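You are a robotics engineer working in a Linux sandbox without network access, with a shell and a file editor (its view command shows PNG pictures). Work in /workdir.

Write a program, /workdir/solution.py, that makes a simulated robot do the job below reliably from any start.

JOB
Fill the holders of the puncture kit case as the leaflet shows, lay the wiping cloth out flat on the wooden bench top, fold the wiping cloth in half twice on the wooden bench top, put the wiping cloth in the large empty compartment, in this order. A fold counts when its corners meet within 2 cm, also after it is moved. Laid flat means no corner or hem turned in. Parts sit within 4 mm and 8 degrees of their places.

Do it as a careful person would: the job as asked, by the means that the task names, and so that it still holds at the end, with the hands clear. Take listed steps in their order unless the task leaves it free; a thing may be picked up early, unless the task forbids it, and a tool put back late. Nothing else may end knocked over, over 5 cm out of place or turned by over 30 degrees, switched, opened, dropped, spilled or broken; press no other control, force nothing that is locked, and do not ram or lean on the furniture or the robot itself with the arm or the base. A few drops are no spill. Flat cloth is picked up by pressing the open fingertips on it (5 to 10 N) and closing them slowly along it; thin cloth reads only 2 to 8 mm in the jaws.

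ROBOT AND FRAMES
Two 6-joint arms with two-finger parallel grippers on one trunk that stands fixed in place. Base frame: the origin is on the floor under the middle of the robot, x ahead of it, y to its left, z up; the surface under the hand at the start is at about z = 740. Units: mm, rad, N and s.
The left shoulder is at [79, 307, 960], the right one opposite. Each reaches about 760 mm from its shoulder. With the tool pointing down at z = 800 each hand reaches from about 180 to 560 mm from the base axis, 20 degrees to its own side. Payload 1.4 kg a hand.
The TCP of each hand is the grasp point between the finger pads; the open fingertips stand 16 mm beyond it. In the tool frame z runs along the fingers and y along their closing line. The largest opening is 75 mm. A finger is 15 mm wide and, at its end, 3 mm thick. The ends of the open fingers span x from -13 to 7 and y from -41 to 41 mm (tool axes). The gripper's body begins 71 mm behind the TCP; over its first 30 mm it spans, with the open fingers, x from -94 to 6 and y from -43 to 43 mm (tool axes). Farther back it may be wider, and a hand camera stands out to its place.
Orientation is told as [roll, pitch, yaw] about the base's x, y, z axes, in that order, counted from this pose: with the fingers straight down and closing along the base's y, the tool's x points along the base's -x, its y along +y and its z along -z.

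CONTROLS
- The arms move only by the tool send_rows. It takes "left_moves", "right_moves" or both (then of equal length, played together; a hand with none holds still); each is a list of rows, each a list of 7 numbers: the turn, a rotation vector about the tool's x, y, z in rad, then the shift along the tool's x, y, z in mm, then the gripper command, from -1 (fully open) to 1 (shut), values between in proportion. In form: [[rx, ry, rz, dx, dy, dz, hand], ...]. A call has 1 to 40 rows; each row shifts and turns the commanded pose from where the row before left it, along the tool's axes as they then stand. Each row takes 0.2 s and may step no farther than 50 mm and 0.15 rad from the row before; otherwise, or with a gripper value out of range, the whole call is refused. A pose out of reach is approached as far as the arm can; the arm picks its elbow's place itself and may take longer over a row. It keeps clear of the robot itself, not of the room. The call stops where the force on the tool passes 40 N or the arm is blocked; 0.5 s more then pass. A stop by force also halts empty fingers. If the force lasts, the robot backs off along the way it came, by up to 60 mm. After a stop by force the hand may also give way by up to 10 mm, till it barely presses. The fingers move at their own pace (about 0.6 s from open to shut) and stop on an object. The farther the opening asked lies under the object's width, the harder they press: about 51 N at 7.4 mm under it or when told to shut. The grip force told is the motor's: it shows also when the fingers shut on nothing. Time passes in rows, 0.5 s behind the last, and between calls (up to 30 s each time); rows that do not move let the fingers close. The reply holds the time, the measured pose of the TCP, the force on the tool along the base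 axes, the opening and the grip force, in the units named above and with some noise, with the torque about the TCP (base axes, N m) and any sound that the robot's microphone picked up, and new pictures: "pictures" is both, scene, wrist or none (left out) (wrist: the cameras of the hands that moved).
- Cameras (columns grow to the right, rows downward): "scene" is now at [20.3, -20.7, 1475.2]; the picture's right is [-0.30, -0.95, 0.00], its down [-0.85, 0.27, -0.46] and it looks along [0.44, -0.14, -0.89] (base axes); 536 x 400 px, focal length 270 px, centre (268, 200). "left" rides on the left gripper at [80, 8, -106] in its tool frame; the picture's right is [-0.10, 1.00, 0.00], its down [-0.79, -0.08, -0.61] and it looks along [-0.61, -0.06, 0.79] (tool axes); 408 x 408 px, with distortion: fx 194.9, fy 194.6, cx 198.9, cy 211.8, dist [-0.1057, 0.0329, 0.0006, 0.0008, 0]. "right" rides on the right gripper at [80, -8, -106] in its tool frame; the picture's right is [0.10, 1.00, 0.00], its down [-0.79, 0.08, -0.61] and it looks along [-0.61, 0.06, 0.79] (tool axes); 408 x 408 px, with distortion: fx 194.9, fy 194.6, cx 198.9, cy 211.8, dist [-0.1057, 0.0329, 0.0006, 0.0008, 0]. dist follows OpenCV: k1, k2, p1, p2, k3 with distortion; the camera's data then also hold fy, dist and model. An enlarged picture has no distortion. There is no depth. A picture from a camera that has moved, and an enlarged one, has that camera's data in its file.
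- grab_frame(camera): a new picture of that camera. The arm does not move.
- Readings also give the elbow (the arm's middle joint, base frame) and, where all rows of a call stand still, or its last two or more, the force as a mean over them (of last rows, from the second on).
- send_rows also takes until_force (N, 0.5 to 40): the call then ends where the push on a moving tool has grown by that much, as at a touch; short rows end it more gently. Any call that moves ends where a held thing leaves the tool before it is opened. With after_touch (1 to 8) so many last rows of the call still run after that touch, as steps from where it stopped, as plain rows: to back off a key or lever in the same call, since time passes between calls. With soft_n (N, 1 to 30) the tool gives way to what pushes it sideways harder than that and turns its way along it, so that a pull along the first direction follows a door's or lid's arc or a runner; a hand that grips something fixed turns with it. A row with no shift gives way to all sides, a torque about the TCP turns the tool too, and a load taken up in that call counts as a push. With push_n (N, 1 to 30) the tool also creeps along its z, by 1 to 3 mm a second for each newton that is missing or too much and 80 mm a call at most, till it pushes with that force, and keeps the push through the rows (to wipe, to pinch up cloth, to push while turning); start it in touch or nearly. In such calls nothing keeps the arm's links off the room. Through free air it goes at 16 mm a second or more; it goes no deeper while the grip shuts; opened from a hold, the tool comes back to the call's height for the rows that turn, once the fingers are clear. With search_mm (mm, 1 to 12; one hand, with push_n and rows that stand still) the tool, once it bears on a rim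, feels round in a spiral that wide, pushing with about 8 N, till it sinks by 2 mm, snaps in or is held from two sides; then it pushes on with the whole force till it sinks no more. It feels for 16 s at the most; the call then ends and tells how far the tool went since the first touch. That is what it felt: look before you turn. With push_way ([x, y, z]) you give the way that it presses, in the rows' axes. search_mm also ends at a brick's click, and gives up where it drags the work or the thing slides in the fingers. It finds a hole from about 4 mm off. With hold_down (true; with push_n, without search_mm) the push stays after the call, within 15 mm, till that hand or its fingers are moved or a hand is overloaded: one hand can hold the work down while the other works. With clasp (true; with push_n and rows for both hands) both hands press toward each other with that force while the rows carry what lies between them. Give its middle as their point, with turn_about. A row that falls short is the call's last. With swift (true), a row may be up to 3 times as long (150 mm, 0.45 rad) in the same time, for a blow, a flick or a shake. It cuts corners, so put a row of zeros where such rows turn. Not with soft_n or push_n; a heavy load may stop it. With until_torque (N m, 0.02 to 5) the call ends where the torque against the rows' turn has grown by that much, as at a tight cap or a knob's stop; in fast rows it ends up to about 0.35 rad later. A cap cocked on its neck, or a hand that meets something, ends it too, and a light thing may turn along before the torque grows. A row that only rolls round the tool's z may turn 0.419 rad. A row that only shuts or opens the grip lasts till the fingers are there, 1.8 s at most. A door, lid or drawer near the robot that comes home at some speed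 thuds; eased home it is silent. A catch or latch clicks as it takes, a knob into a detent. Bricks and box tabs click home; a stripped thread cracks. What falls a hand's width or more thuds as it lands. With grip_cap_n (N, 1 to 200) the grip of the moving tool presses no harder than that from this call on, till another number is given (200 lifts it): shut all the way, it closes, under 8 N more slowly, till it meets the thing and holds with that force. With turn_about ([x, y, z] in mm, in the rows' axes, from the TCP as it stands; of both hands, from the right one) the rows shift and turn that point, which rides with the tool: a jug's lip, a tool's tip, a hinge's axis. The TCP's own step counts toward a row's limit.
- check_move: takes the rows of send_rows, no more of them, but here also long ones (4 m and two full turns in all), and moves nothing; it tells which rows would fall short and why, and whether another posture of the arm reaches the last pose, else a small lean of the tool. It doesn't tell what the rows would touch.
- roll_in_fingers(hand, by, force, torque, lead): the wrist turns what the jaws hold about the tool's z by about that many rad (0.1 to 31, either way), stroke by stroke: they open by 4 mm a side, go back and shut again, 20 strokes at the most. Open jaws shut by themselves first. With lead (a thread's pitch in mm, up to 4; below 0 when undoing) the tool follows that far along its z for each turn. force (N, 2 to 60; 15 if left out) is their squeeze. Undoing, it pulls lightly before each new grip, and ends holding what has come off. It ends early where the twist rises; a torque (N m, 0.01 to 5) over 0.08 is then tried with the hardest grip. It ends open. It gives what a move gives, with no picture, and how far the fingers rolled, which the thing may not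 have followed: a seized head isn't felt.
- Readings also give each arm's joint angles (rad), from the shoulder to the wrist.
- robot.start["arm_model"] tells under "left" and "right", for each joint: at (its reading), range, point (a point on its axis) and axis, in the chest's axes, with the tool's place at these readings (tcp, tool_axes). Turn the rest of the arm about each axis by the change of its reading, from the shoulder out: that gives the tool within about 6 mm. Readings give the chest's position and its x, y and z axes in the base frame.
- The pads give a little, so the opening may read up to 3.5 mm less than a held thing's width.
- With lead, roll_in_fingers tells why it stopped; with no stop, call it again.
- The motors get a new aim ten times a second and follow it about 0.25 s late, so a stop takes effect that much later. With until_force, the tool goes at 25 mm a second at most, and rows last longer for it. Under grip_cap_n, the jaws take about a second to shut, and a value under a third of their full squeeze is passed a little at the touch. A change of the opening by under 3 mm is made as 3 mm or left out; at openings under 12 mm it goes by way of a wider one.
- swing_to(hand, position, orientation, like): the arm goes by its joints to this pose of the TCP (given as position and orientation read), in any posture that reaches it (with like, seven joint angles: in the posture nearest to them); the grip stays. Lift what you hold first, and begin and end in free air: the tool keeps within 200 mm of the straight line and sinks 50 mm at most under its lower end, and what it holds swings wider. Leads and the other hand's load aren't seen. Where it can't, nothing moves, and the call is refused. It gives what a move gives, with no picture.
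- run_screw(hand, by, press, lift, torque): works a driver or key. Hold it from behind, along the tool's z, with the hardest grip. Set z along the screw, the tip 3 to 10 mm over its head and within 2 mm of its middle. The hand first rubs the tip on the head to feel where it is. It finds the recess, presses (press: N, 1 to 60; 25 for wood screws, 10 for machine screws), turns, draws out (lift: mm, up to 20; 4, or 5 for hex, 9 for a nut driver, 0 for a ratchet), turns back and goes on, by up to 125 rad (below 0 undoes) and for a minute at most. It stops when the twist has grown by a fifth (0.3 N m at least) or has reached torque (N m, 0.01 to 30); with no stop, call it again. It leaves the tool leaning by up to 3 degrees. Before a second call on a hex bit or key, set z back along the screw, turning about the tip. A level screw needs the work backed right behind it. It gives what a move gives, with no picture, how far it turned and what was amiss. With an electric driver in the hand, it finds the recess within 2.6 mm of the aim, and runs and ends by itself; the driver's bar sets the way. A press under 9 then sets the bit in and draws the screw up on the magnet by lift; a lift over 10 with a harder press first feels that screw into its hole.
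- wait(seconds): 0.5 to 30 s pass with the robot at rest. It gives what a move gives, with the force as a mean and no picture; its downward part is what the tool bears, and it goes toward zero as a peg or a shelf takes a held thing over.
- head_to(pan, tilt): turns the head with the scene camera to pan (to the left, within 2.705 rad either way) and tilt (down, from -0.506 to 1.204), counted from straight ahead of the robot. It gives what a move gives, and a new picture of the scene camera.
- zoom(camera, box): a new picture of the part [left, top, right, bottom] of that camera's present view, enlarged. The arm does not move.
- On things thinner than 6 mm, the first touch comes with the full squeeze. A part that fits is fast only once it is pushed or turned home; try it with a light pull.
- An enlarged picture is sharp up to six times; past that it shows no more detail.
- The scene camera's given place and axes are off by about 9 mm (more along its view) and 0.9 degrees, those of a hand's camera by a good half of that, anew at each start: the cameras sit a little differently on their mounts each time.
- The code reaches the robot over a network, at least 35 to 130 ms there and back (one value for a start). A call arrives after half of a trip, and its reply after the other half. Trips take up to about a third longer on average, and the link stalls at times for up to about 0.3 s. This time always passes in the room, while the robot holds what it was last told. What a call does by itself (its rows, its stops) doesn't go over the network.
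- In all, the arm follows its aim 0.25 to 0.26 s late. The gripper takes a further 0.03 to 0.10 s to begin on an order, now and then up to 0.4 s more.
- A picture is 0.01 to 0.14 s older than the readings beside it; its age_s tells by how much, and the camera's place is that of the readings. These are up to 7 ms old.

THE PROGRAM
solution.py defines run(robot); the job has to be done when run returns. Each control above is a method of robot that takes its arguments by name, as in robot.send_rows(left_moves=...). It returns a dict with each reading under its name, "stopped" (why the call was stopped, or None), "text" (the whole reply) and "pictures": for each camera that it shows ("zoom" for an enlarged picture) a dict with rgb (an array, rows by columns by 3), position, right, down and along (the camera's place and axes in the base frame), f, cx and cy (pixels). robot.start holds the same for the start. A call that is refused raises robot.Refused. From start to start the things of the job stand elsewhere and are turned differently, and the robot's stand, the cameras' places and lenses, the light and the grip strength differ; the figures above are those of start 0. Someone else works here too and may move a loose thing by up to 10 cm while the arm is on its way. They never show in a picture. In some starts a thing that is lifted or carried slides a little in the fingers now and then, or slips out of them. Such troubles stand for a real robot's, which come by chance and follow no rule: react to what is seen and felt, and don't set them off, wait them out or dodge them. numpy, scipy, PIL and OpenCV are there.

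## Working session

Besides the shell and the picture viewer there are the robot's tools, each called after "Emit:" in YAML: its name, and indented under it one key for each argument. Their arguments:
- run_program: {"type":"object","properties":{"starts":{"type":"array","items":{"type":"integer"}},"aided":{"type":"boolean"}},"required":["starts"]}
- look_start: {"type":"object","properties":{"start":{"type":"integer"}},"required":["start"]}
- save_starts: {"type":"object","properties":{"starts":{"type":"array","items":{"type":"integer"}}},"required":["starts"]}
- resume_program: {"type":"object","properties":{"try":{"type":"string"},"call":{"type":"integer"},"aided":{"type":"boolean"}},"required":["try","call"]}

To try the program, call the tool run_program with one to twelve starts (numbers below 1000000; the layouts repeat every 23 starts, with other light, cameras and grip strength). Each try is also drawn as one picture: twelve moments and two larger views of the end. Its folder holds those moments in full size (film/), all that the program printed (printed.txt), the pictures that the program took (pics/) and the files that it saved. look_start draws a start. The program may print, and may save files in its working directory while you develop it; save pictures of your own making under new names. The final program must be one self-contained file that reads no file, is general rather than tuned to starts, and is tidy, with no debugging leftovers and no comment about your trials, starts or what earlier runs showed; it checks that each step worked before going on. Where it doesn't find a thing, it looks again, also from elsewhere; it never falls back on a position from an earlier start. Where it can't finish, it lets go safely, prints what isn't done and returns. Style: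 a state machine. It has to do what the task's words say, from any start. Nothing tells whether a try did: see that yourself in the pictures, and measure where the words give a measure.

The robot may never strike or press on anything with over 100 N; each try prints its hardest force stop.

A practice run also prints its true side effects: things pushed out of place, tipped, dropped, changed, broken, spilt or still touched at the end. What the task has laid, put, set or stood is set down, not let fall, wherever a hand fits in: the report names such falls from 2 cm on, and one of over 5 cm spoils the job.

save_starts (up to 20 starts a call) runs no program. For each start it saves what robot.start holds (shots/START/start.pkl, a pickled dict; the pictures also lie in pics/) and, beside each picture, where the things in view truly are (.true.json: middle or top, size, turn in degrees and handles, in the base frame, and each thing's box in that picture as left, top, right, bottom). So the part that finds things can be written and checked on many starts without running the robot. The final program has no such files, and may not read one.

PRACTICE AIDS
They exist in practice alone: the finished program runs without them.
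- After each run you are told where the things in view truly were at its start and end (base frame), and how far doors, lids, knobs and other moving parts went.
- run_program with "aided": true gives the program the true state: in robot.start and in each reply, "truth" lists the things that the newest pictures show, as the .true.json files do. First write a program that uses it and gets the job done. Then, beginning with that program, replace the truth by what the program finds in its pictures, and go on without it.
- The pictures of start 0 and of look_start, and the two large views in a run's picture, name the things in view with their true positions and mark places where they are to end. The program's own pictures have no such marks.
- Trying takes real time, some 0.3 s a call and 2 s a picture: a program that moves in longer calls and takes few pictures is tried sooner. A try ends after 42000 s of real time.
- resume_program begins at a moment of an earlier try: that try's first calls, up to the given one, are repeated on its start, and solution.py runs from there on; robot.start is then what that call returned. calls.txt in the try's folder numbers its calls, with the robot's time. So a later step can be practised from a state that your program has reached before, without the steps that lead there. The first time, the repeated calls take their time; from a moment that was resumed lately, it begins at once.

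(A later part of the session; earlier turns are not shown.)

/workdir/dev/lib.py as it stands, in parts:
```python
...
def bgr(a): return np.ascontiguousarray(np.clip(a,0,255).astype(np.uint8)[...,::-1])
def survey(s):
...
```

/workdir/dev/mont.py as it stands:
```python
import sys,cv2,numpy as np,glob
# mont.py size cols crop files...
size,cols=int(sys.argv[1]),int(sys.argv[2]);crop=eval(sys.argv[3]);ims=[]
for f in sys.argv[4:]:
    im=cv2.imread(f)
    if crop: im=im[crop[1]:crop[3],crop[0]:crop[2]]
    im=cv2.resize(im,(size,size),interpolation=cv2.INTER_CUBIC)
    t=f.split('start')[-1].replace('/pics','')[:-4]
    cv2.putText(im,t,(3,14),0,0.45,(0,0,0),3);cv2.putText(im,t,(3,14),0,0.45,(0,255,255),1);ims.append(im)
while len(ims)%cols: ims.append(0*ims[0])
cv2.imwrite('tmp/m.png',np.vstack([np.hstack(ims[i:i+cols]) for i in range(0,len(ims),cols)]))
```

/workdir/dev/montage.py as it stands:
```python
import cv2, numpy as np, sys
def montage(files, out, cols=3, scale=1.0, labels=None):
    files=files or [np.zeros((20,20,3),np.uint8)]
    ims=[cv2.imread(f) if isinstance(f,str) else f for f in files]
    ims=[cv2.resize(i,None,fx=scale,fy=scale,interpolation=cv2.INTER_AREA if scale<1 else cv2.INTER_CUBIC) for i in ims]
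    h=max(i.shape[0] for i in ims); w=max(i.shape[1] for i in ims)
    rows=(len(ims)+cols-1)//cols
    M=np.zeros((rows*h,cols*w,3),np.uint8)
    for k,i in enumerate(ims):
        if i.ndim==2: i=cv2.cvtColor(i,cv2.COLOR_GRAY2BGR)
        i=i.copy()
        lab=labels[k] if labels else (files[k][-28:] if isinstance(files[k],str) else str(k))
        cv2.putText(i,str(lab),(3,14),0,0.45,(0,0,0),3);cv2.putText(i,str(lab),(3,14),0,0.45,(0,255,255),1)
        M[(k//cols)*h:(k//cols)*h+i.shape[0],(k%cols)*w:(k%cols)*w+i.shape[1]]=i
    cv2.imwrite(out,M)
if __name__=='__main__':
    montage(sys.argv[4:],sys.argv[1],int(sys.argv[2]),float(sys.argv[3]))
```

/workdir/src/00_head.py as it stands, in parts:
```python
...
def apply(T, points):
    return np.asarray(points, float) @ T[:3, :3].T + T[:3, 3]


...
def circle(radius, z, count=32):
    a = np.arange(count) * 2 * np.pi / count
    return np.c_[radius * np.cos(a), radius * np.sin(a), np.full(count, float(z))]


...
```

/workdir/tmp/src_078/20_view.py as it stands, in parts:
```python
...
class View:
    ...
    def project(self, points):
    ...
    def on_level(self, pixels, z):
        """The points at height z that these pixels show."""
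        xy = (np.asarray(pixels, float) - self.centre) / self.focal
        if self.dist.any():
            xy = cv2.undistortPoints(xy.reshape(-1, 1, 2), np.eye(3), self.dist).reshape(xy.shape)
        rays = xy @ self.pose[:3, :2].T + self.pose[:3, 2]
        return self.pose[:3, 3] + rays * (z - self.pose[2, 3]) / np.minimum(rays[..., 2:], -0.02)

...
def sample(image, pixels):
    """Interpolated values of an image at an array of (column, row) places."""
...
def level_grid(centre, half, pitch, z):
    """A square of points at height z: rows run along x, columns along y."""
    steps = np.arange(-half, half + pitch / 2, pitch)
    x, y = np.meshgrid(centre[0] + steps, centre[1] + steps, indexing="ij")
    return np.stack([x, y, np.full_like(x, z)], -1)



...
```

```bash
cd /workdir && sed -n 145,165p src/85_clothhands.py && cat src/70_rig.py src/80_job.py && cat dev/e11.py dev/k.py dev/build.sh
```

```text
    def take_edge(self, cloth, hand, place, inward, stations):
        """Take a folded edge with all its layers: one finger pins them at a place, and the other closes in from outside."""
        grips = self.plan({hand: place - inward * 18}, inward, 0.0, stations)
        self.pinch(self.hover(cloth, grips, 40, 150), 4.0, toward=inward)
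        tc(self.rig, "gripped")

    def _approach(self, targets):
        """Bring hands to poses; two come in from the sides."""
        middle = np.mean([T[:3, 3] for T in targets.values()], 0)
        for hand, T in targets.items():
            out = (T[:3, 3] - middle) * [1, 1, 0]
            self.rig.travel(hand, self._aside(hand, T, unit(out) * max(130 - np.linalg.norm(out), 0)), BENCH_Z + 90)
        self.rig.move({hand: [T] for hand, T in targets.items()}, rest=1)

    def _aside(self, hand, T, way):
        return self.rig.raised(hand, shifted(T, way), T[2, 3] + 25)

    def carry(self, stations, speed=100.0):
        """Take the held places through stations: a point for each hand, how far the hands have turned, and which
        way and how far the fingers lean."""

# ----------------------------------------------------------------------------- the robot

GIVE = 2.0  # mm that a hand yields to a newton


class Setback(Exception):
    """A step did not come out as it should."""


def other(hand):
    return "right" if hand == "left" else "left"


class Rig:
    """The robot's controls in terms of true poses."""

    def __init__(self, robot):
        self.robot = robot
        self.last = robot.start
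        self.aim = {hand: self.reading(hand) for hand in HANDS}
        self.astray = dict.fromkeys(HANDS, False)
        self.jaws = {hand: min(self.width(hand), 75.0) for hand in HANDS}
        self.whole = {camera: View(self._frame(camera)) for camera in ("scene", *HANDS)}
        self.calibration = Calibration({hand: inverse(self.reading(hand)) @ self.whole[hand].told for hand in HANDS})

    # Readings

    def reading(self, hand):
        turn = Rotation.from_euler("xyz", self.last[hand + "_orientation"]).as_matrix()
        return pose(turn @ DOWN, self.last[hand + "_position"])

    def at(self, hand):
        return self.calibration.tool(hand, self.reading(hand))

    def aimed(self, hand):
        return self.calibration.tool(hand, self.aim[hand])

    def width(self, hand):
        return self.last[hand + "_grip_width"]

    def force(self, hand):
        return np.array(self.last[hand + "_wrist_force"])

    def margin(self, hand, T, room=0.0):
        """The joints' margin at a pose, and so many mm farther from the shoulder."""
        reading = self.calibration.reading_for(hand, T)
        beyond = shifted(reading, rot(EZ * bearing(hand, T[:3, 3])) @ EX * room)
        return min(reach_margin(hand, reading), reach_margin(hand, beyond))

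    # Pictures

    def _frame(self, camera):
        return self.robot.grab_frame(camera=camera)["pictures"][camera]

    def _view(self, camera, picture):
        view = View(picture)
        view.pose = self.calibration.camera(camera, view.told)
        if camera == "scene":
            view.hide([DECK] + [solid for hand in HANDS for solid in self._arm_solids(hand)])
        else:
            tool = view.pose @ inverse(self.calibration.mount(camera))
            view.hide([apply(tool, s) for s in finger_solids(self.width(camera)) + [PALM]],
                      int(1 + 1.5 * view.scale_at(tool[:3, 3])))
        return view

    def _arm_solids(self, hand):
        frames = link_frames(hand, joints(hand, self.reading(hand)))
        ball = 55 * np.r_[circle(1, 0, 8), circle(0.7, 0.7, 8), circle(0.7, -0.7, 8)]
        tool = self.at(hand)
        spine = [f[:3, 3] for f in frames[1:5]] + [apply(tool, [-44, 0, -110])]
        camera = apply(tool, self.calibration.mount(hand)[:3, 3])
        return ([np.r_[ball + a, ball + b] for a, b in zip(spine, spine[1:])]
                + [apply(tool, s) for s in finger_solids(self.width(hand)) + [PALM]]
                + [np.r_[ball * 0.35 + camera, ball * 0.35 + spine[-1]]])

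    def look(self, camera):
        self.whole[camera] = self._view(camera, self._frame(camera))
        return self.whole[camera]

    def turn_head(self, pan, tilt):
        self.robot.head_to(pan=float(pan), tilt=float(tilt))
        return self.look("scene")

    def zoom(self, camera, box):
        picture = self.robot.zoom(camera=camera, box=[int(round(b)) for b in box])["pictures"]["zoom"]
        return self._view(camera, picture)

    def zoom_on(self, points, margin, camera="scene"):
        """An enlarged picture of some points and so many mm around them."""
        view = copy(self.whole[camera])
        told = view.told if camera == "scene" else self.reading(camera) @ self.calibration.mounts[camera]
        view.pose = self.calibration.camera(camera, told)
        ring = circle(margin, 0, 8) @ view.pose[:3, :3].T
        pixels = view.project(np.reshape(points, (-1, 1, 3)) + ring).reshape(-1, 2)
        low = np.clip(pixels.min(0), 0, view.size - 30)
        return self.zoom(camera, np.r_[low, np.clip(pixels.max(0), low + 30, view.size)])

    # Moves

    def _rows(self, hand, start, end, count):
        turn = rotvec(start[:3, :3].T @ end[:3, :3]) / count
        shift = start[:3, :3].T @ (end[:3, 3] - start[:3, 3]) / count
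        return [[*turn, *(rot(-turn * k) @ shift), 1 - self.jaws[hand] / 37.5] for k in range(count)]

    def send(self, rows, loaded=False, **options):
        """Play rows for one or both hands; gives why they were stopped, or None.

        The commanded poses are kept track of, and set right by the readings unless a load
        holds the hands off them.
        """
        for first in range(0, max(map(len, rows.values())), 40):
            batch = {hand: [[float(x) for x in row] for row in own[first:first + 40]]
                     for hand, own in rows.items()}
            self.last = self.robot.send_rows(**{h + "_moves": r for h, r in batch.items()}, **options)
            stopped = self.last["stopped"] or next(
                (f"{key}: {why}" for key, why in self.last.items() if "out of reach" in key), None)
            for hand, own in batch.items():
                for row in own:
                    self.aim[hand] = stepped(self.aim[hand], row[:6])
                lag = step_between(self.aim[hand], self.reading(hand))
                trace("lag", hand, lag * [57, 57, 57, 1, 1, 1], self.force(hand), list(options), stopped, level=2)
                self.astray[hand] = np.linalg.norm(lag[3:]) > 7 or np.linalg.norm(lag[:3]) > 0.04
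                if stopped or "push_n" in options:
                    self.aim[hand] = self.reading(hand)
                    if not stopped:
                        way = np.array(options["push_way"]) * GIVE * options["push_n"]
                        self.aim[hand] = stepped(self.aim[hand], np.r_[0, 0, 0, way])
                elif not loaded:
                    self.aim[hand] = stepped(self.aim[hand], lag * (1.0 if self.astray[hand] else 0.25))
            if stopped:
                break
        return stopped

    def move(self, paths, speed=150.0, rest=0, **options):
        """Take hands through equally long lists of poses, at so many mm a second."""
        aims = {hand: [self.aim[hand]] + [self.calibration.reading_for(hand, T) for T in path]
                for hand, path in paths.items()}
        rows = {hand: [] for hand in paths}
        for k in range(len(next(iter(paths.values())))):
            steps = np.array([step_between(a[k], a[k + 1]) for a in aims.values()])
            count = int(np.ceil(max(np.linalg.norm(steps[:, 3:], axis=1).max() / (0.2 * speed),
                                    np.linalg.norm(steps[:, :3], axis=1).max() / 0.145, 1)))
            for hand, a in aims.items():
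                rows[hand] += self._rows(hand, a[k], a[k + 1], count)
        for hand in rows:
            rows[hand] += self.still(hand, rest)
        return self.send(rows, **options)

    def go(self, paths, speed=150.0, rest=0, loaded=False):
        """As move, for a way that has to be free."""
        stopped = self.move(paths, speed, rest, loaded=loaded)
        if not stopped and not loaded and any(self.astray[hand] for hand in paths):
            stopped = self.move({hand: path[-1:] for hand, path in paths.items()}, speed, rest)
        if stopped:
            raise Setback(f"a move was stopped: {stopped}")

    def ease(self, hand, target, tolerance, step=50.0):
        """Work the soft arm onto a nearby pose, correcting its aim by the readings.

        It sinks by a step at most at a time, and only while it is about over the pose.
        """
        for _ in range(16):
            over = self.above(hand, target, max(self.at(hand)[2, 3] - target[2, 3], 0))
            goal = self.calibration.reading_for(hand, shifted(target, EX * (over - target)[0, 3]))
            now = self.reading(hand)
            turn, way = step_between(now, goal)[:3], goal[:3, 3] - now[:3, 3]
            aside = np.linalg.norm(np.r_[way[:2], turn * [25, 25, 50]])
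            trace("ease", way, aside, level=2)
            if aside < tolerance and abs(way[2]) < 0.8 + tolerance:
                return
            way[2] = max(way[2], -step * min(tolerance / aside, 1) ** 2)
            count = int(np.linalg.norm(np.r_[way / 10, turn / 0.1])) + 1
            aim = shifted(stepped(self.aim[hand], np.r_[turn, 0, 0, 0]), way)
            stopped = self.send({hand: self._rows(hand, self.aim[hand], aim, count) + self.still(hand, 1)}, loaded=True)
            if stopped or np.linalg.norm(self.aim[hand][:3, 3] - self.reading(hand)[:3, 3]) > 10:
                return

    def still(self, hand, count):
        return [[0.0] * 6 + [1 - self.jaws[hand] / 37.5]] * count

    def set_jaws(self, hand, opening, rows=1, **options):
        """Bring the fingers to an opening, evenly over so many rows."""
        widths = np.linspace(min(self.width(hand), 75.0), opening, rows + 1)[1:]
        self.jaws[hand] = opening
        return self.send({hand: [[0.0] * 6 + [min(1 - w / 37.5, 1.0)] for w in widths]}, **options)

    def work_jaws(self, opening, targets, **options):
        """Open or shut the fingers slowly while the hands go to poses."""
        for _ in range(4):
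            starts = {hand: min(self.width(hand), 75.0) for hand in targets}
            count = max(3, *(int(abs(opening - start) / 4.5) for start in starts.values()))
            rows = {}
            for hand, target in targets.items():
                self.jaws[hand] = opening
                steps = self._rows(hand, self.aim[hand], self.calibration.reading_for(hand, target), count)
                widths = np.linspace(starts[hand], opening, count + 1)[1:]
                rows[hand] = [step[:6] + [1 - width / 37.5] for step, width in zip(steps, widths)]
            if not self.send(rows, loaded=True, **options):
                break

    def route(self, hand, target, height, start=None):
        """Poses that lead up to a height, across it by the joints, and down to a target."""
        start = self.at(hand) if start is None else start
        ends = [self.raised(hand, T, height) for T in (start, target)]
        first, last = (joints(hand, self.leaned(hand, self.off_deck(hand, T), 0.05)) for T in ends)
        path = [start, self.off_deck(hand, start, self.width(hand), 10.0), ends[0]]
        for q in np.linspace(first, last, int(np.abs(last - first).max() / 0.5) + 2):
            T = link_frames(hand, q)[-1]
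            T[2, 3] = max(T[2, 3], min(ends[0][2, 3], ends[1][2, 3]))
            path.append(self.leaned(hand, self.off_deck(hand, T), 0.03))
        path += [ends[1], target]
        return [T for before, T in zip(path, path[1:-1])
                if min(np.abs(T - before).max(), np.abs(T - target).max()) > 3] + [target]

    def off_deck(self, hand, T, opening=75.0, room=15.0):
        """T moved ahead until the hand keeps that far from the deck."""
        reading = self.calibration.reading_for(hand, T)
        ahead = next(x for x in range(0, 900, 3) if deck_margin(shifted(reading, EX * x), opening) >= room)
        return shifted(T, EX * ahead)

    def above(self, hand, T, rise):
        """The pose so many mm over T, or a little ahead of that where the deck is in the way."""
        return self.off_deck(hand, shifted(T, EZ * rise), max(self.jaws[hand], self.width(hand)), min(5 + rise / 2, 12))

    def leaned(self, hand, T, margin=0.12):
        """T leaning outward as far as the arm's joints need for that margin."""
        across = rot(EZ * bearing(hand, T[:3, 3])) @ EY
        for lean in np.arange(0, 0.65, 0.1):
            leaning = pose(rot(-across * lean) @ T[:3, :3], T[:3, 3])
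            if joint_margin(hand, self.calibration.reading_for(hand, leaning)) > margin:
                return leaning
        return T

    def raised(self, hand, T, height):
        """T lifted to a height, as the arm can take it there."""
        if T[2, 3] >= height:
            return T
        margin = min(0.12, joint_margin(hand, self.calibration.reading_for(hand, T)))
        leaning = self.leaned(hand, self.above(hand, T, height - T[2, 3]), margin)
        return self.above(hand, pose(leaning[:3, :3], T[:3, 3]), height - T[2, 3])

    def travel(self, hand, target, height=870.0, speed=200.0, rest=0):
        self.go({hand: self.route(hand, target, height)}, speed, rest)

    def park(self, *hands):
        for hand in hands:
            if np.linalg.norm(self.at(hand)[:3, 3] - PARKED[hand][:3, 3]) > 50:
                self.travel(hand, PARKED[hand], 900.0, 240.0)


# ----------------------------------------------------------------------------- the job

HEAD_POSES = ((0.0, 1.1), (-0.4, 1.0), (0.4, 1.0))


class Bench:
    """Finds the case with the scene camera and calibrates the arms on it."""

    def __init__(self, rig):
        self.rig, self.calibration = rig, rig.calibration

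    def find_case(self):
        """Search the bench for the case and measure its pose anew."""
        for pan, tilt in HEAD_POSES:
            rough = spot_case(self.rig.turn_head(pan, tilt))
            if rough is None:
                continue
            view = self.rig.zoom_on(apply(rough, CASE_SHELL), 25)
            fits = [fit_case(view, stepped(rough, [0, 0, flip, 0, 0, 0]), (20, 12, 8, 6)) for flip in (0, np.pi)]
            T, info, share = fit_case_widely(view, max(fits, key=lambda fit: fit[2])[0], 0.01)
            trace("find_case", [f[2] for f in fits], share)
            if share > 0.3:
                self.calibration.move_case(T)
                if self.calibration.see_case("scene", view, T, info):
                    return
        raise Setback("the case was not found")

    def check_case(self):
        """Make sure that the case is where it was, or find it."""
        if self.sight_case("scene", self.rig.zoom_on(apply(self.calibration.case(), CASE_SHELL), 25), 0.005) is None:
            self.find_case()

    def view_holders(self):
        return self.rig.zoom_on(apply(self.calibration.case(), [-95, 0, 0]), 120)

    def sight_case(self, camera, view, turn=0.02, least=0.26):
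        """Fit the case in a view and learn from it; gives its pose there, or None."""
        T, info, share = fit_case_widely(view, self.calibration.case(), turn)
        ok = share > least and self.calibration.see_case(camera, view, T, info)
        trace("sight", camera, share, self.calibration.surprise, step_between(self.calibration.case(), T) * [57, 57, 57, 1, 1, 1])
        return T if ok else None

    def calibrate(self, hand):
        """Look at the case from poses spread over the hand's work space."""
        rig, views, learnt = self.rig, [], 0
        rig.jaws[hand] = 75.0
        for target in self._viewpoints(hand):
            rig.travel(hand, target, 850.0, 240.0, rest=1)
            views.append(rig.look(hand))
            learnt += self.sight_case(hand, views[-1], 0.08, 0.5) is not None
        tips = find_fingertips(views, self.calibration.mounts[hand], rig.width(hand))
        trace("mount before", self.calibration.state[Calibration.ARM[hand]][12:18])
        if learnt < 4 or tips is None or not self.calibration.see_fingertips(hand, views[0], tips, rig.width(hand)):
            raise Setback(f"the {hand} arm could not be calibrated")
        trace("mount after", self.calibration.state[Calibration.ARM[hand]], self.calibration.surprise)

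    def _viewpoints(self, hand, x=SLOT_X):
        holders = apply(self.calibration.case(), [x, 0, 0])
        toward = bearing(hand, holders)
        wishes = [(0.0, 0.0, 930, 30), (0.9, 0.0, 880, 60), (1.5, 0.3, 860, 20), (0.3, 0.45, 870, 150),
                  (0.0, -0.2, 850, -40), (-0.7, 0.1, 870, 110), (-1.4, 0.25, 870, 40)]
        for roll, tilt, z, back in wishes:
            for retreat in np.arange(0, 1.01, 0.05):
                yaw = toward + roll * (1 - 0.8 * retreat)
                point = holders - rot(EZ * yaw) @ EX * back - rot(EZ * toward) @ EX * 300 * retreat
                T = tool_pose([max(point[0], 270), point[1], z], yaw, tilt + 0.5 * retreat, toward)
                if reach_margin(hand, T) > 0.05:
                    yield T
                    break

    def slide_case(self, goal):
        """Push the case over the bench by a side wall, until its middle is at a place."""
        rig, hand = self.rig, "right"
        for _ in range(4):
            case = self.calibration.case()
            way = at_height(goal, BENCH_Z) - case[:3, 3]
            if np.linalg.norm(way) < 20:
                return
            grip = self._wall_grip(hand, case, way)
            rig.jaws[hand] = 18.0
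            rig.travel(hand, shifted(grip, EZ * 45), 850.0, rest=1)
            seen = self.sight_case(hand, rig.look(hand))
            if seen is None:
                self.refind_case(hand)
                continue
            grip = seen @ inverse(case) @ grip
            rig.go({hand: [grip]}, 70)
            rig.set_jaws(hand, 0.0, grip_cap_n=200)
            start = rig.at(hand)
            rig.move({hand: [shifted(grip, way + unit(way) * 8)]}, 80, loaded=True)
            trace("slid", rig.width(hand), rig.force(hand))
            moved = rig.at(hand)[:3, 3] - start[:3, 3]
            rig.work_jaws(18.0, {hand: rig.at(hand)})
            self.calibration.move_case(shifted(case, moved))
            self.refind_case(hand)
        raise Setback("the case did not slide into place")

    def _wall_grip(self, hand, case, way):
        yaw = heading(case[:3, 0] * np.sign(case[0, 0]))
        for tilt in np.arange(0.0, 0.72, 0.06):
            for side in (-1, 1):
                grip = tool_pose(apply(case, [-22, 98 * side, 23]), yaw, tilt)
                if min(self.rig.margin(hand, shifted(grip, d), 15) for d in (EZ * 45, way)) > 0.12:
                    return grip
        raise Setback("the case is out of reach")

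    def refind_case(self, hand):
        """Measure the case's pose from above with a hand, or else search for it."""
        self.rig.travel(hand, next(self._viewpoints(hand, 0)), 850.0, rest=1)
        if self.sight_case(hand, self.rig.look(hand), 0.06) is None:
            self.rig.park(*HANDS)
            self.check_case()
def run(robot):
    import io,base64
    V.update(VARIANT(robot));trace('V',V);robot=Spy(robot)
    try:
        if robot.start['clock']>1:
            def ld(b):
                u=_U(io.BytesIO(base64.b64decode(b)));u.robot=robot;return u.load()
            job,n,d=min(map(ld,_JOB),key=lambda j:abs(j[2]['clock']-robot.start['clock'])+np.abs(np.subtract(j[0].rig.last['right_position'],robot.start['right_position'])).sum()*5);_DBG.update(d);assert abs(d['clock']-robot.start['clock'])<5,'stale';job.rig.last=robot.wait(seconds=0.5)
            if 'main' in globals(): main(job)
            else: job.run(getattr(job,V.get('state',n)))
        else:
            job=Job(robot)
            if V.get('nofill'): Filler.choose=lambda s:False
            job.run()
    except SystemExit: pass
    except Exception as e:
        import traceback;print('CRASH',repr(e),[(f.name,f.lineno) for f in traceback.extract_tb(e.__traceback__)])
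    finally:
        print(' '*2500)
# compact cloth log
import sys,re
for d in sys.argv[1:]:
    out=[];last=None
    for l in open(d+'/printed.txt'):
        m=re.match(r'\[(\d+) \d+s\] (.*)',l.strip())
        if l.startswith('CRASH'): out.append(l[:300])
        if not m: continue
        n,t=m.groups()
        if t.startswith('SETBACK'): out.append(n+' !'+t[8:70])
        elif t.startswith('STATE') and t[6:] in('fold_once','fold_twice','stow'): out.append('\n  @'+n+t[5:])
        elif t.startswith('stroke'): out.append('S'+t[7]+'/'.join(t.split()[2:4]))
        elif t.startswith('pinch') and not 1.6<float(t.split()[-1])<3: out.append('w'+t.split()[-1])
        elif t.startswith('CLOTH'):
            t=t[6:];m=re.match(r'(\d+) u (\S+)',t)
            if m:
                if (m[1],m[2])!=last: out.append('[%s %sk u%s]'%(n,m[1],m[2]) if int(m[1])>60 else '[%s %sk]'%(n,m[1]))
                last=m[1],m[2]
            elif t.startswith('lay '): out.append('L')
            elif t.startswith(('hang','laid','gripped','smooth')): pass
            else: out.append(t)
    print(d.split('start')[1]+':',' '.join(out))
#!/bin/bash
# usage: build.sh [experiment.py]  (debug build)
cd /workdir; cat src/*.py dev/debug.py $@ > solution.py; python3 -m py_compile solution.py
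```

```bash
cd /workdir && ls start0/pics shots/6 shots/6/pics; python3 dev/mont.py 300 6 None $(for s in $(seq 0 22); do ls shots/$s/pics/*scene.png | head -1; done)
```

```text
shots/6:
pics
start.pkl

shots/6/pics:
000_left.json
000_left.png
000_left.true.json
000_right.json
000_right.png
000_right.true.json
000_scene.json
000_scene.png
000_scene.true.json

start0/pics:
000_left.json
000_left.png
000_right.json
000_right.png
000_scene.json
000_scene.png
```

View /workdir/tmp/m.png

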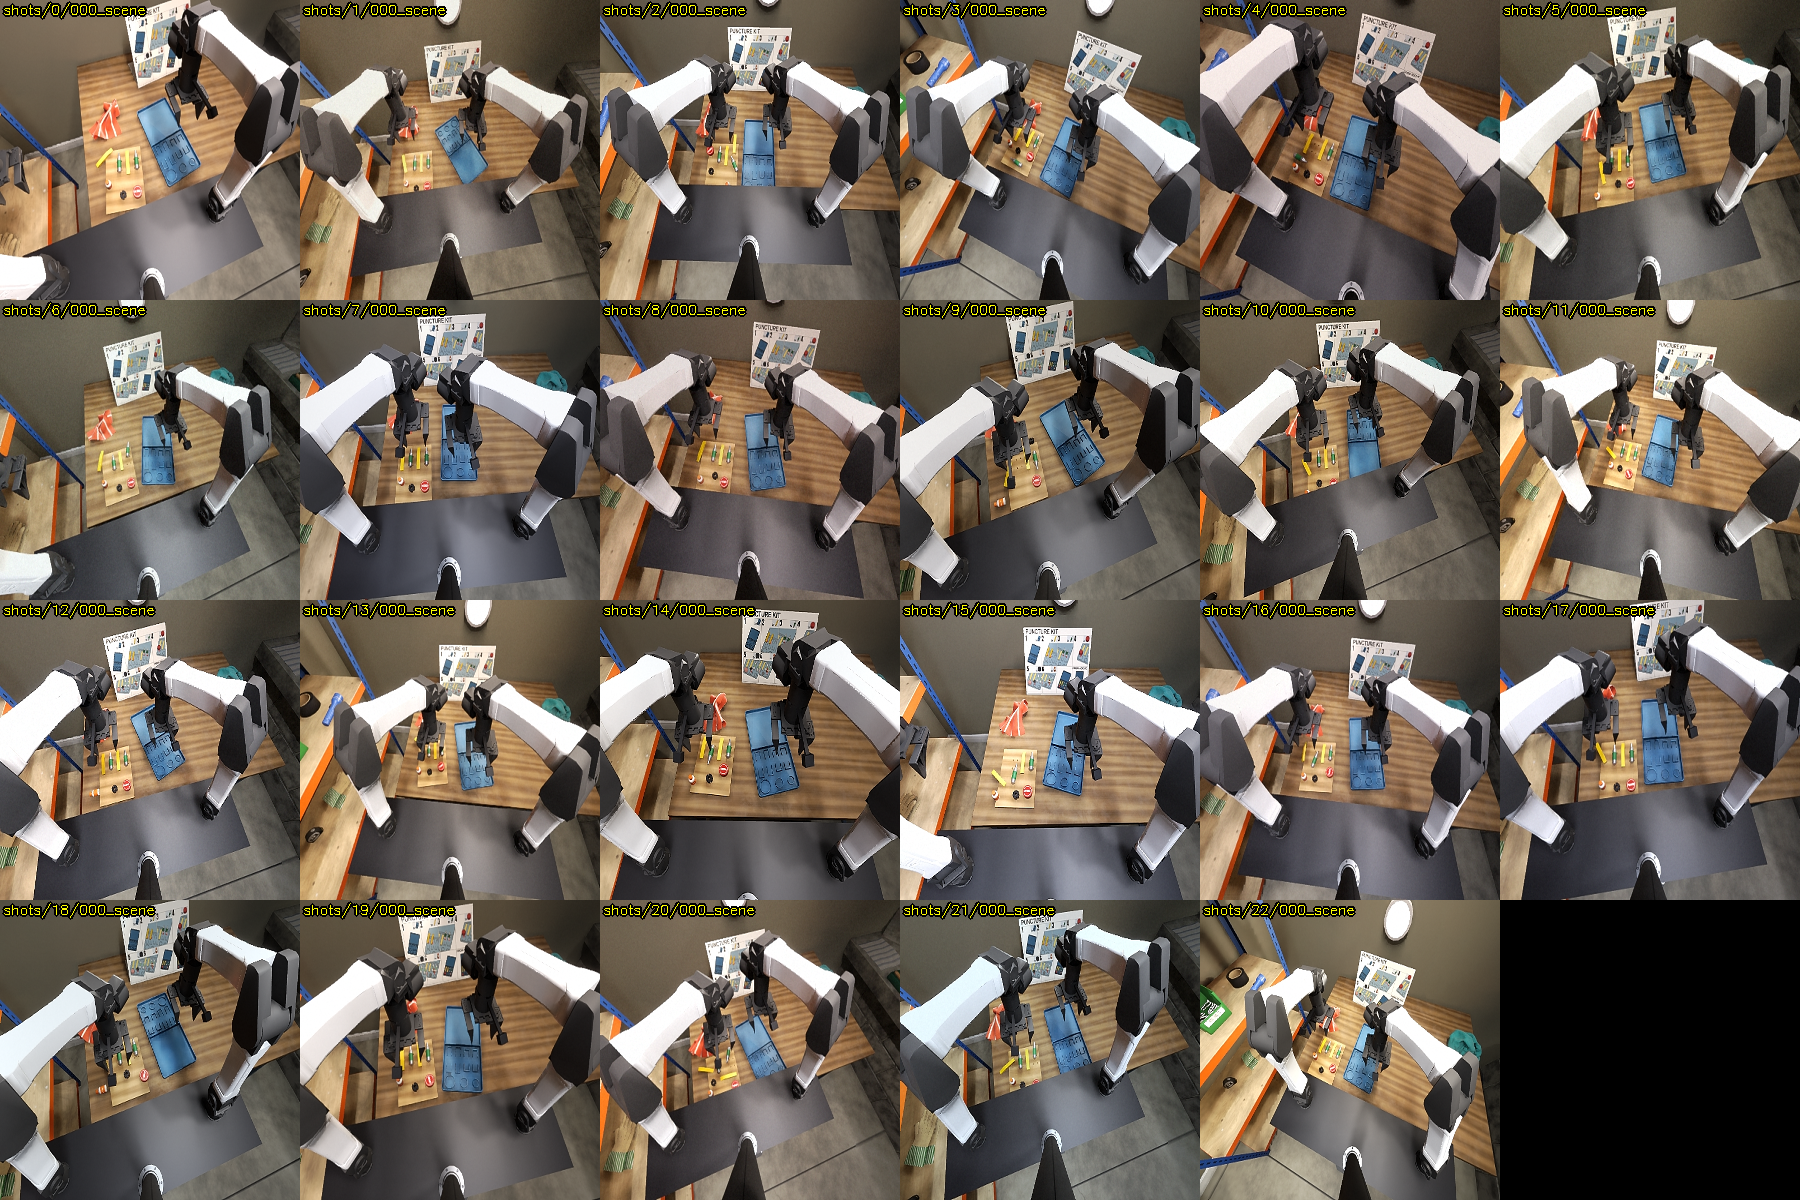

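```bash
cd /workdir && cat dev/debug.py && python3 dev/k.py runs/079* && cat dev/tops.py dev/st.py dev/off.py
```

```text
import pickle, time, json
np.set_printoptions(precision=2, suppress=True, linewidth=200, legacy='1.25')
_T0 = time.time()
_DBG = {'n': 0, 'clock': 0, 'truth': None, 'pics': 0}
def trace(*a, level=1):
    print(('  ~' if level == 2 else '') + '[%d %.0fs]' % (_DBG['n'], _DBG['clock']), *[round(float(x), 2) if isinstance(x, (float, np.floating)) else x for x in a])
def dump(name, obj):
    pickle.dump(obj, open('%04d_%s.pkl' % (_DBG['n'], name), 'wb'))
def snap(name, rgb):
    cv2.imwrite('%04d_%s.jpg' % (_DBG['n'], name), np.ascontiguousarray(np.clip(rgb, 0, 255).astype(np.uint8)[..., ::-1]))
def thing(n):
    return [t for t in _DBG['truth'] or [] if t['name'] == n]
def true_cloth(tag=''):
    c = thing('wiping cloth')
    if c:
        trace('TRUE cloth', tag, np.array(c[0]['own_corners']).astype(int).tolist(), c[0]['lies_open'], c[0]['top_z'], {k: v for k, v in c[0].items() if k not in ('name', 'centre', 'corners', 'own_corners', 'lies_open', 'top_z')} or '')
        return np.array(c[0]['own_corners'])
class Spy:
    def __init__(s, robot):
        s._r = robot; s.start = robot.start; s.Refused = robot.Refused; _DBG['truth'] = robot.start.get('truth')
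    def __getattr__(s, k):
        f = getattr(s._r, k)
        def g(**a):
            r = f(**a); _DBG['n'] += 1; _DBG['clock'] = r.get('clock', _DBG['clock'])
            if r.get('truth'):
                new = {t['name'] for t in r['truth']}
                _DBG['truth'] = r['truth'] + [t for t in _DBG['truth'] or [] if t['name'] not in new]
            odd = {q: str(v)[:200] for q, v in r.items() if not (q.startswith(('left_', 'right_', 'chest', 'head pan')) or 'joints allow' in q or 'so far' in q or q in ('text', 'clock', 'truth', 'pictures', 'arm_model') or v is None)}
            if odd and k not in ('check_move', 'zoom', 'grab_frame', 'head_to'): trace('NOTE', k, odd.get('stopped', odd))
            return r
        return g
V={}
def _tc():
    c=thing('wiping cloth')
    return apply(_DBG.get('off',np.eye(4)),c[0]['own_corners']) if c else None
def true_near(p):
    k=_tc()
    return '' if k is None else (k-p)[np.linalg.norm(k-p,axis=1).argmin()].astype(int)
def trace_cloth(m):
    k=_tc();c=thing('wiping cloth')
    trace('CLOTH',m.area//1000,'u',round(m.unevenness,1),'' if k is None else '%.2f top %d '%(c[0]['lies_open'],c[0]['top_z']-740)+('|'.join('%d %d %d'%tuple(p) for p in k-[0,0,740]) if m.area>66000 else ''))
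    if V.get('fold') and k is not None and m.area<60000: trace('CLOTH',gaps(k))
    snap('top',m.rgb[::-1,::-1][110:-110,110:-110])
    v=m.view;dump('v',(v.rgb.astype(np.uint8),v.pose,v.focal,v.centre,c,_DBG.get('off')))
def trace_map(m,p):
    im=m.rgb.copy();q=(p-m.grid[0,0]).astype(int);cv2.circle(im,(int(q[1]),int(q[0])),3,(0,255,0),1);snap('map',im[::-1,::-1])
def trace_hand(rig,h):
    if V.get('pics'): snap('hand',rig.zoom(h,[120,140,280,300]).rgb)
def trace_hang(rig):
    if _tc() is None: return
    rig.robot.grab_frame(camera='right')
    if V.get('pics'):
        for h in HANDS:
            if rig.jaws[h]==0: snap('hand',rig.zoom(h,[100,40,300,240]).rgb)
    if V.get('hangpic') and not V.get('fold'):
        k=_tc();snap('hang',rig.zoom_on(k[np.argsort(k[:,2])[:2]]+[0,0,30],60).rgb)
    if V.get('fold'): trace('CLOTH hang',gaps(_tc()))
    trace('HELD',[(h,rig.width(h),true_near(apply(rig.at(h),TIPS)).tolist()) for h in HANDS if rig.jaws[h]==0])
def trace_fit(tag,v,kind,T):
    dump(tag,(v.rgb.astype(np.uint8),v.pose,v.focal,v.centre,v.clear>0,kind.name,T))
def trace_case(v,T):
    dump('case',(v.rgb.astype(np.uint8),v.pose,v.focal,v.centre,v.clear>0,T))
def true_part(kind,k):
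    c=thing('puncture kit case')
    if not c: return ''
    C=pose(rot(EZ*np.radians(c[0]['yaw']+90)),[*c[0]['centre'][:2],740])
    return min([(np.round(apply(inverse(C),t['centre'])-kind.seats[k][:3,3],0).astype(int).tolist(),t['tilt'],int(t['yaw']-c[0]['yaw'])) for t in thing(kind.name)],key=lambda a:np.linalg.norm(a[0]),default='')
def trace_seat(f,tag,case,target):
    if not V.get('seat'): return
    rig,h=f.rig,f.grasp.hand;k,n=f.holder;T=rig.at(h)@f.grasp.hold;keep=f.part.pose;f.part.pose=T
    v=rig.zoom_on(apply(T,k.corners),45,h);C=f._see_case(v,case);f.part.pose=keep
    s=k.seats[n][:3,3];trace('PH',k.name[-3:],tag,'read',np.round(apply(inverse(case),T[:3,3])-s,1),'cam',np.round(apply(inverse(C),T[:3,3])-s,1),'true',true_part(k,n)[:2])
class _P(pickle.Pickler):
    def persistent_id(s,o):
        if isinstance(o,Spy): return 'robot'
        if any(o is k for k in KINDS): return 'K%d'%[k is o for k in KINDS].index(True)
        if isinstance(o,type) and globals().get(o.__name__) is o and o.__name__ not in('Counter','cKDTree','Rotation'): return 'C'+o.__name__
        if isinstance(o,np.ndarray) and o.size>50000: return 'big'
class _U(pickle.Unpickler):
    def persistent_load(s,i): return s.robot if i=='robot' else None if i=='big' else KINDS[int(i[1:])] if i[0]=='K' else globals()[i[1:]]
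def trace_state(job,state):
    n=state.__name__;V['fold']=n in('fold_once','fold_twice','stow','restore','check_fold','check_folds','verify','inspect')
    if n not in('pick','place'):
        trace('STATE',n)
        _P(open('%04d_j%s.pkl'%(_DBG['n'],n),'wb')).dump((job,n,{k:v for k,v in _DBG.items()}))
    if n=='make_room' and thing('puncture kit case'):
        t=thing('puncture kit case')[0];_DBG['off']=job.rig.calibration.case()@inverse(pose(rot(EZ*np.radians(t['yaw']+90)),[*t['centre'][:2],740]))
    if n==V.get('stop'):
        if n=='restore': job.rig.park(*HANDS);trace_end(job)
        else: job.cloth.look()
        raise SystemExit
def trace_end(job):
    rig=job.rig;C=rig.calibration.case();c=apply(C,[95,0,0]);rig.turn_head(heading(c),1.0);m=ClothMap(rig.zoom_on(c,150),c,z=752);trace_cloth(m)
    if thing('puncture kit case'):
        rig.look('scene');trace('END',[true_part(k,i) for k in KINDS for i in range(len(k.seats))])
def tc(rig,tag,cam='right'):
    if _tc() is None: return
    rig.robot.grab_frame(camera=cam);trace('CLOTH',tag,gaps(_tc()))
def gaps(k):
    D=np.linalg.norm(k[:,None]-k,axis=2)
    if D.max()<150: return 'gap %d '%D.max()+'|'.join('%d %d %d'%tuple(p) for p in np.round(k-[*k.mean(0)[:2],740]))
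    o=np.argsort(k[:,1]);return 'pairs '+'|'.join('%d %d %d'%tuple(np.round(np.diff(p,axis=0)[0])) for p in (k[np.sort(o[:2])],k[np.sort(o[2:])]))
def trace_wide(rig,h):
    if V.get('pics'): snap('hand',rig.look(h).rgb)
0: [57 25k] Sr9/9 [74 46k] L w0.0 [111 74k u0.8] 
  @111 fold_once 
  @140 fold_twice [145 38k] pairs -2 -7 -2|-1 -1 -4 w1.4 
  @165 stow [169 21k] gap 18 2 -7 3|-5 8 8|3 8 8|1 -8 1 w3.2 CRASH Setback('the cloth was not found') [('run', 2722), ('run', 2519), ('trace_state', 2696), ('look', 2310)]

14: [57 21k] Sl9/9 [74 41k] L [106 67k u3.3] Sr2/2 [120 71k u3.0] Sr2/2 [135 72k u2.9] L L L 155 !the cloth cannot be taken there [166 52k] L w0.0 [204 68k u2.9] Sr2/2
19: [57 24k] Sr9/9 [73 41k] L [104 73k u1.0] 
  @104 fold_once 
  @133 fold_twice [138 38k] pairs -3 -12 4|4 -7 -5 
  @158 stow [162 19k] gap 16 -4 5 2|-3 -5 13|6 2 15|2 -3 1 [184 20k] gap 19 -9 3 8|0 -9 17|7 -1 10|1 6 5
21: [58 20k] Sr9/9 [74 57k] L [107 67k u3.9] Sr2/2 [121 74k u1.4] Sr2/2 L [169 69k u4.3] Sr2/2 [183 75k u1.2] Sr2/2
22: [57 23k] Sl9/9 [71 36k] L L L w4.7 [102 56k] L w0.0 [141 74k u0.8] 
  @141 fold_once 
  @172 fold_twice [177 38k] pairs -6 -10 -3|-3 -11 -3 
  @197 stow [201 19k] gap 19 1 1 2|-1 4 7|2 5 12|-2 -10 1 [221 21k] gap 16 -5 3 12|-8 -3 14|6 -3 20|6 4 10
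3: [57 23k] Sl9/9 [73 46k] L [103 72k u2.3] Sl2/2 [121 74k u1.3] Sl2/2 [136 74k u1.2] L L [167 66k u3.4] Sl2/2 [182 74k u0.7] 
  @182 fold_once 
  @212 fold_twice [217 38k] pairs -1 -10 -6|-1 -6 -4 
  @238 stow [242 19k] gap 13 2 -1 2|-3 3 3|0 5 5|1 -7 1 [263 21k] gap 19 -3 4 7|-10 -3 7|8 -5 13|4 4 5
4: [57 25k] Sl9/9 [72 48k] L w1.4 [103 62k u5.4] L w0.0 [143 65k u3.2] Sr2/2 [157 75k u1.1] Sl2/2 L [203 74k u0.7] 
  @203 fold_once 
  @232 fold_twice [237 39k] pairs -11 -11 0|2 -10 -2 
  @257 stow [261 19k] gap 15 2 2 3|-4 5 7|-1 2 9|3 -8 1 w4.3 [281 21k] gap 16 -3 6 17|-3 -5 13|-1 -7 15|8 7 17
6: [57 25k] Sl7/9 [71 37k] L L L Sr9/9 [85 41k] L [116 51k] L w3.0 [149 51k] L [181 51k] L [212 50k] L w6.0
import sys,glob,cv2,os
sys.path.insert(0,'/workdir/dev');from montage import montage
# tops.py pattern size cols dirs...
pat,size,cols=sys.argv[1],int(sys.argv[2]),int(sys.argv[3]);fs=[]
if os.path.exists('/workdir/tmp/m.png'): os.remove('/workdir/tmp/m.png')
for d in sys.argv[4:]: fs+=sorted(sum([glob.glob(f'{d}/{p}.jpg') for p in pat.split(',')],[]))
def fit(i): k=size/max(i.shape[:2]);return cv2.resize(i,None,fx=k,fy=k,interpolation=cv2.INTER_AREA if k<1 else cv2.INTER_CUBIC)
montage([fit(cv2.imread(f)) for f in fs],'/workdir/tmp/m.png',cols,1,[f.split('start')[1][:-4] for f in fs])
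# st.py size cols half v.pkl...: top views with true corners marked
exec(open('/workdir/dev/off.py').read())
size,cols,half=map(int,sys.argv[1:4]);ims=[];L=[]
for f in sys.argv[4:]:
    v,k,m=vload(f);c=(m.points.min(0)+m.points.max(0))/2;g=level_grid(c,half,2*half/size,742)[:size,:size]
    im=bgr(sample(v.rgb,v.project(g))[::-1,::-1])
    if k is not None:
        for i,p in enumerate(k):
            p=v.on_level(v.project(p),742);q=size-1-((p-g[0,0])*size/2/half).astype(int);cv2.circle(im,(int(q[1]),int(q[0])),2,(0,255,0),-1);cv2.putText(im,str(i),(int(q[1])+4,int(q[0])),0,.45,(255,255,0),1)
    ims.append(im);L.append(f.split('start')[1][:-6])
montage(ims,'/workdir/tmp/m.png',cols,1,L)
exec(open('/workdir/dev/lib.py').read())
class R(Rig):
    def __init__(s,st):
        s.calibration=Calibration.__new__(Calibration);s.calibration.__dict__.update(st['cal']);s.jaws=dict(st['jaws'])
def work(f):
    st=pickle.load(open(glob.glob(f)[0],'rb'));w=ClothWork.__new__(ClothWork);w.rig=R(st);w.hands=ClothHands(w.rig);w.y=st['yc'];w.folding_place=np.array([375,min(w.y+43,-40),740.]);return w
def vload(f):
    rgb,P,fo,ce,c,off=pickle.load(open(glob.glob(f)[0],'rb'))
    v=View(dict(rgb=rgb,position=P[:3,3],right=P[:3,0],down=P[:3,1],along=P[:3,2],f=np.ravel(fo)[0],cx=ce[0],cy=ce[1]));v.centre=ce;v.focal=fo
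    k=apply(off,c[0]['own_corners']) if c else None
    return v,k,ClothMap(v,spot_cloth(v).mean(0))
```

```bash
cd /workdir && cat dev/lib.py && cat > tmp/h.py <<'E'
exec(open('/workdir/dev/lib.py').read())
s=survey(0);print({k:type(v) for k,v in (s.items() if isinstance(s,dict) else vars(s).items())})
E
python3 tmp/h.py; cat src/35_board.py | head -12; grep -n "def pressing" -A16 src/*.py; grep -n "def tips_pose" -A10 src/*.py
```

```text
import glob,sys,pickle,json
sys.path.insert(0,'/workdir/dev')
from montage import montage
for _f in sorted(glob.glob('/workdir/src/*.py'))+['/workdir/dev/debug.py']: exec(compile(open(_f).read(),_f,'exec'))
def loadview(f):
    rgb,P,fo,ce,*rest=pickle.load(open(f,'rb'))
    v=View(dict(rgb=rgb,f=fo[0],fy=fo[1],cx=ce[0]+.5,cy=ce[1]+.5,right=P[:3,0],down=P[:3,1],along=P[:3,2],position=P[:3,3]))
    return v,rest
def truths(s):
    T={}
    for f in sorted(glob.glob(f'/workdir/shots/{s}/pics/*.true.json')):
        d=json.load(open(f)); d=d if isinstance(d,list) else d.get('things',d)
        for t in d: T[(t['name'],tuple(t.get('centre',[0])))]=t
    return list(T.values())
def bgr(a): return np.ascontiguousarray(np.clip(a,0,255).astype(np.uint8)[...,::-1])
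def survey(s):
    d=glob.glob(f'/workdir/runs/02[12]_start{s}')[0];S={}
    def ld(f):
        v,(e,c)=loadview(f);v.clear=c.astype(np.float32);return v,e
    S['scene'],(tr,S['off'],S['case'])=ld(glob.glob(d+'/*_scene.pkl')[0]);S['truth']=tr
    for k in ('heap','board'): S[k]=ld(glob.glob(d+f'/*_{k}.pkl')[0])[0]
    S['parts']=[ld(f) for f in sorted(glob.glob(d+'/*_part.pkl'))]
    S['get']=lambda n:[t for t in tr if t['name']==n]
    return S


# ----------------------------------------------------------------------------- the parts board

BOARD_HALF, BOARD_TOP = np.array([125.0, 95.0]), BENCH_Z + 9
BOARD_PEGS = np.array([[x, y + side, 0] for x in (28, 66) for y in (22, -68) for side in (-12, 12)], float)


def match(image, usable, kernel):
    """At each place, the mean agreement of an image's usable part with a kernel."""
    kernel = (kernel / np.abs(kernel).sum()).astype(np.float32)
    total, weight = (cv2.filter2D(a.astype(np.float32), -1, k, borderType=cv2.BORDER_CONSTANT)
src/10_arm.py:100:def pressing(hand, T, force, aside=0.0):
src/10_arm.py-101-    """The pose to aim at so that the soft arm, held up at T, presses down with that force, and aside with another."""
src/10_arm.py-102-    q = joints(hand, T)
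src/10_arm.py-103-    frames = link_frames(hand, q)
src/10_arm.py-104-    torques = [f[:3, :3] @ axis @ np.cross(apply(T, TIPS) - f[:3, 3], aside - EZ * force)
src/10_arm.py-105-               for f, axis in zip(frames, JOINT_AXES)]
src/10_arm.py-106-    return link_frames(hand, q + torques / JOINT_STIFFNESS)[-1] @ inverse(frames[-1]) @ T
src/10_arm.py-107-
src/10_arm.py-108-
src/10_arm.py-109-def bearing(hand, point):
src/10_arm.py-110-    return heading(np.asarray(point)[:2] - ARM_BASE[hand][:2])
src/10_arm.py-111-
src/10_arm.py-112-
src/10_arm.py-113-def tool_pose(point, yaw, tilt=0.0, toward=None):
src/10_arm.py-114-    """Fingers down and turned by yaw, then tilted so that they point toward a heading."""
src/10_arm.py-115-    lean = rot(rot(EZ * (yaw if toward is None else toward)) @ EY * -tilt)
src/10_arm.py-116-    return pose(lean @ rot(EZ * yaw) @ DOWN, point)
src/10_arm.py:119:def tips_pose(point, yaw, tilt, sway=0.0):
src/10_arm.py-120-    """The lowest edge of the shut fingertips at a point; sway leans them along their closing line."""
src/10_arm.py-121-    R = rot(rot(EZ * yaw) @ EX * sway) @ tool_pose(point, yaw, tilt)[:3, :3]
src/10_arm.py-122-    return pose(R, point - R @ TIPS + EZ * 5.5 * abs(R[2, 0]))
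src/10_arm.py-123-
src/10_arm.py-124-
src/10_arm.py-125-def finger_solids(opening):
src/10_arm.py-126-    return [(solid + EY * opening / 2) * [1, side, 1] for solid in FINGER for side in (-1, 1)]
src/10_arm.py-127-
src/10_arm.py-128-
src/10_arm.py-129-def hand_clearance(T, opening, points):Traceback (most recent call last):
  File "/workdir/tmp/h.py", line 2, in <module>
    s=survey(0);print({k:type(v) for k,v in (s.items() if isinstance(s,dict) else vars(s).items())})
  File "<string>", line 17, in survey
IndexError: list index out of range
```

```bash
cd /workdir && cat > tmp/h.py <<'E'
exec(open('/workdir/dev/lib.py').read())
ims=[];L=[]
for s in range(23):
    S=survey(s+23);v=S['heap'];c=S['get']('wiping cloth')[0];k=apply(S['off'],c['own_corners'])
    b=[t for t in S['truth'] if 'board' in t['name']]
    if s==0: print(b, [t['name'] for t in S['truth']])
    ctr=k.mean(0);half=150;size=300
    g=level_grid(ctr,half,2*half/size,742)[:size,:size]
    im=bgr(sample(v.rgb,v.project(g))[::-1,::-1])
    for i,p in enumerate(k):
        p=v.on_level(v.project(p),742);q=size-1-((p-g[0,0])*size/2/half).astype(int);cv2.circle(im,(int(q[1]),int(q[0])),2,(0,255,0),-1);cv2.putText(im,str(i),(int(q[1])+4,int(q[0])),0,.45,(255,255,0),1)
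    ims.append(im);L.append('%d c2 %d %d'%(s,*k[2,:2]))
    print(s,(k-[0,0,740]).astype(int).tolist(),c['top_z'])
montage(ims,'/workdir/tmp/m.png',6,1,L)
E
python3 tmp/h.py
```

```text
[{'name': 'puncture parts board', 'centre': [319.0, 31.0, 746.0], 'size': [190.0, 250.0, 13.0], 'yaw': -99.0, 'tilt': 0, 'foot_top_z': [740.0, 753.0]}] ['puncture kit case', 'tyre lever', 'tyre lever', 'gas cartridge', 'gas cartridge', 'patch tin', 'spoke key', 'glue bottle', 'wiping cloth', 'wooden bench top', 'large empty compartment', 'puncture parts board']
0 [[678, 81, 1], [679, 8, 1], [516, 1, 3], [587, 186, 1]] 801.0
1 [[644, 254, 1], [675, 184, 1], [527, 173, 1], [573, 344, 1]] 807.0
2 [[585, 321, 4], [633, 270, 1], [501, 241, 1], [469, 384, -1]] 797.0
3 [[599, 371, 1], [643, 323, 1], [476, 283, 1], [514, 469, 1]] 792.0
4 [[614, 449, 4], [632, 384, 1], [449, 375, 1], [497, 537, -18]] 789.0
5 [[641, 279, 1], [679, 218, 1], [543, 167, 1], [522, 335, -6]] 792.0
6 [[759, 168, 1], [772, 96, 1], [641, 60, 3], [689, 265, 1]] 804.0
7 [[645, 240, 3], [663, 183, 1], [495, 195, 3], [589, 360, 2]] 782.0
8 [[673, 360, 1], [686, 288, 1], [533, 274, 2], [606, 449, -35]] 797.0
9 [[651, 156, 1], [712, 108, 1], [570, 25, 2], [541, 222, 1]] 797.0
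10 [[626, 197, 1], [650, 102, 1], [477, 149, 3], [562, 296, -24]] 809.0
11 [[635, 340, 5], [668, 287, 1], [520, 276, 1], [536, 410, 1]] 795.0
12 [[629, 229, 1], [671, 158, 1], [524, 146, 3], [550, 326, 1]] 793.0
13 [[745, 274, 7], [784, 220, 1], [634, 154, 1], [626, 346, 1]] 794.0
14 [[694, 229, 4], [721, 169, 1], [574, 138, 1], [573, 286, 1]] 792.0
15 [[734, 249, 5], [761, 169, 1], [597, 155, 3], [653, 328, 2]] 801.0
16 [[633, 338, 3], [675, 282, 1], [513, 226, 1], [532, 418, 1]] 787.0
17 [[635, 223, 1], [678, 130, 1], [526, 161, 5], [583, 321, 2]] 812.0
18 [[675, 134, 1], [657, 63, 1], [493, 106, 3], [620, 234, -13]] 794.0
19 [[642, 163, 1], [664, 91, 1], [529, 78, 4], [575, 271, 1]] 811.0
20 [[553, 178, 1], [585, 120, 1], [393, 119, 2], [461, 282, 1]] 791.0
21 [[621, 220, 1], [636, 148, 1], [485, 149, 4], [540, 268, -48]] 803.0
22 [[653, 447, 1], [692, 392, 1], [546, 316, 1], [554, 514, 1]] 788.0
```

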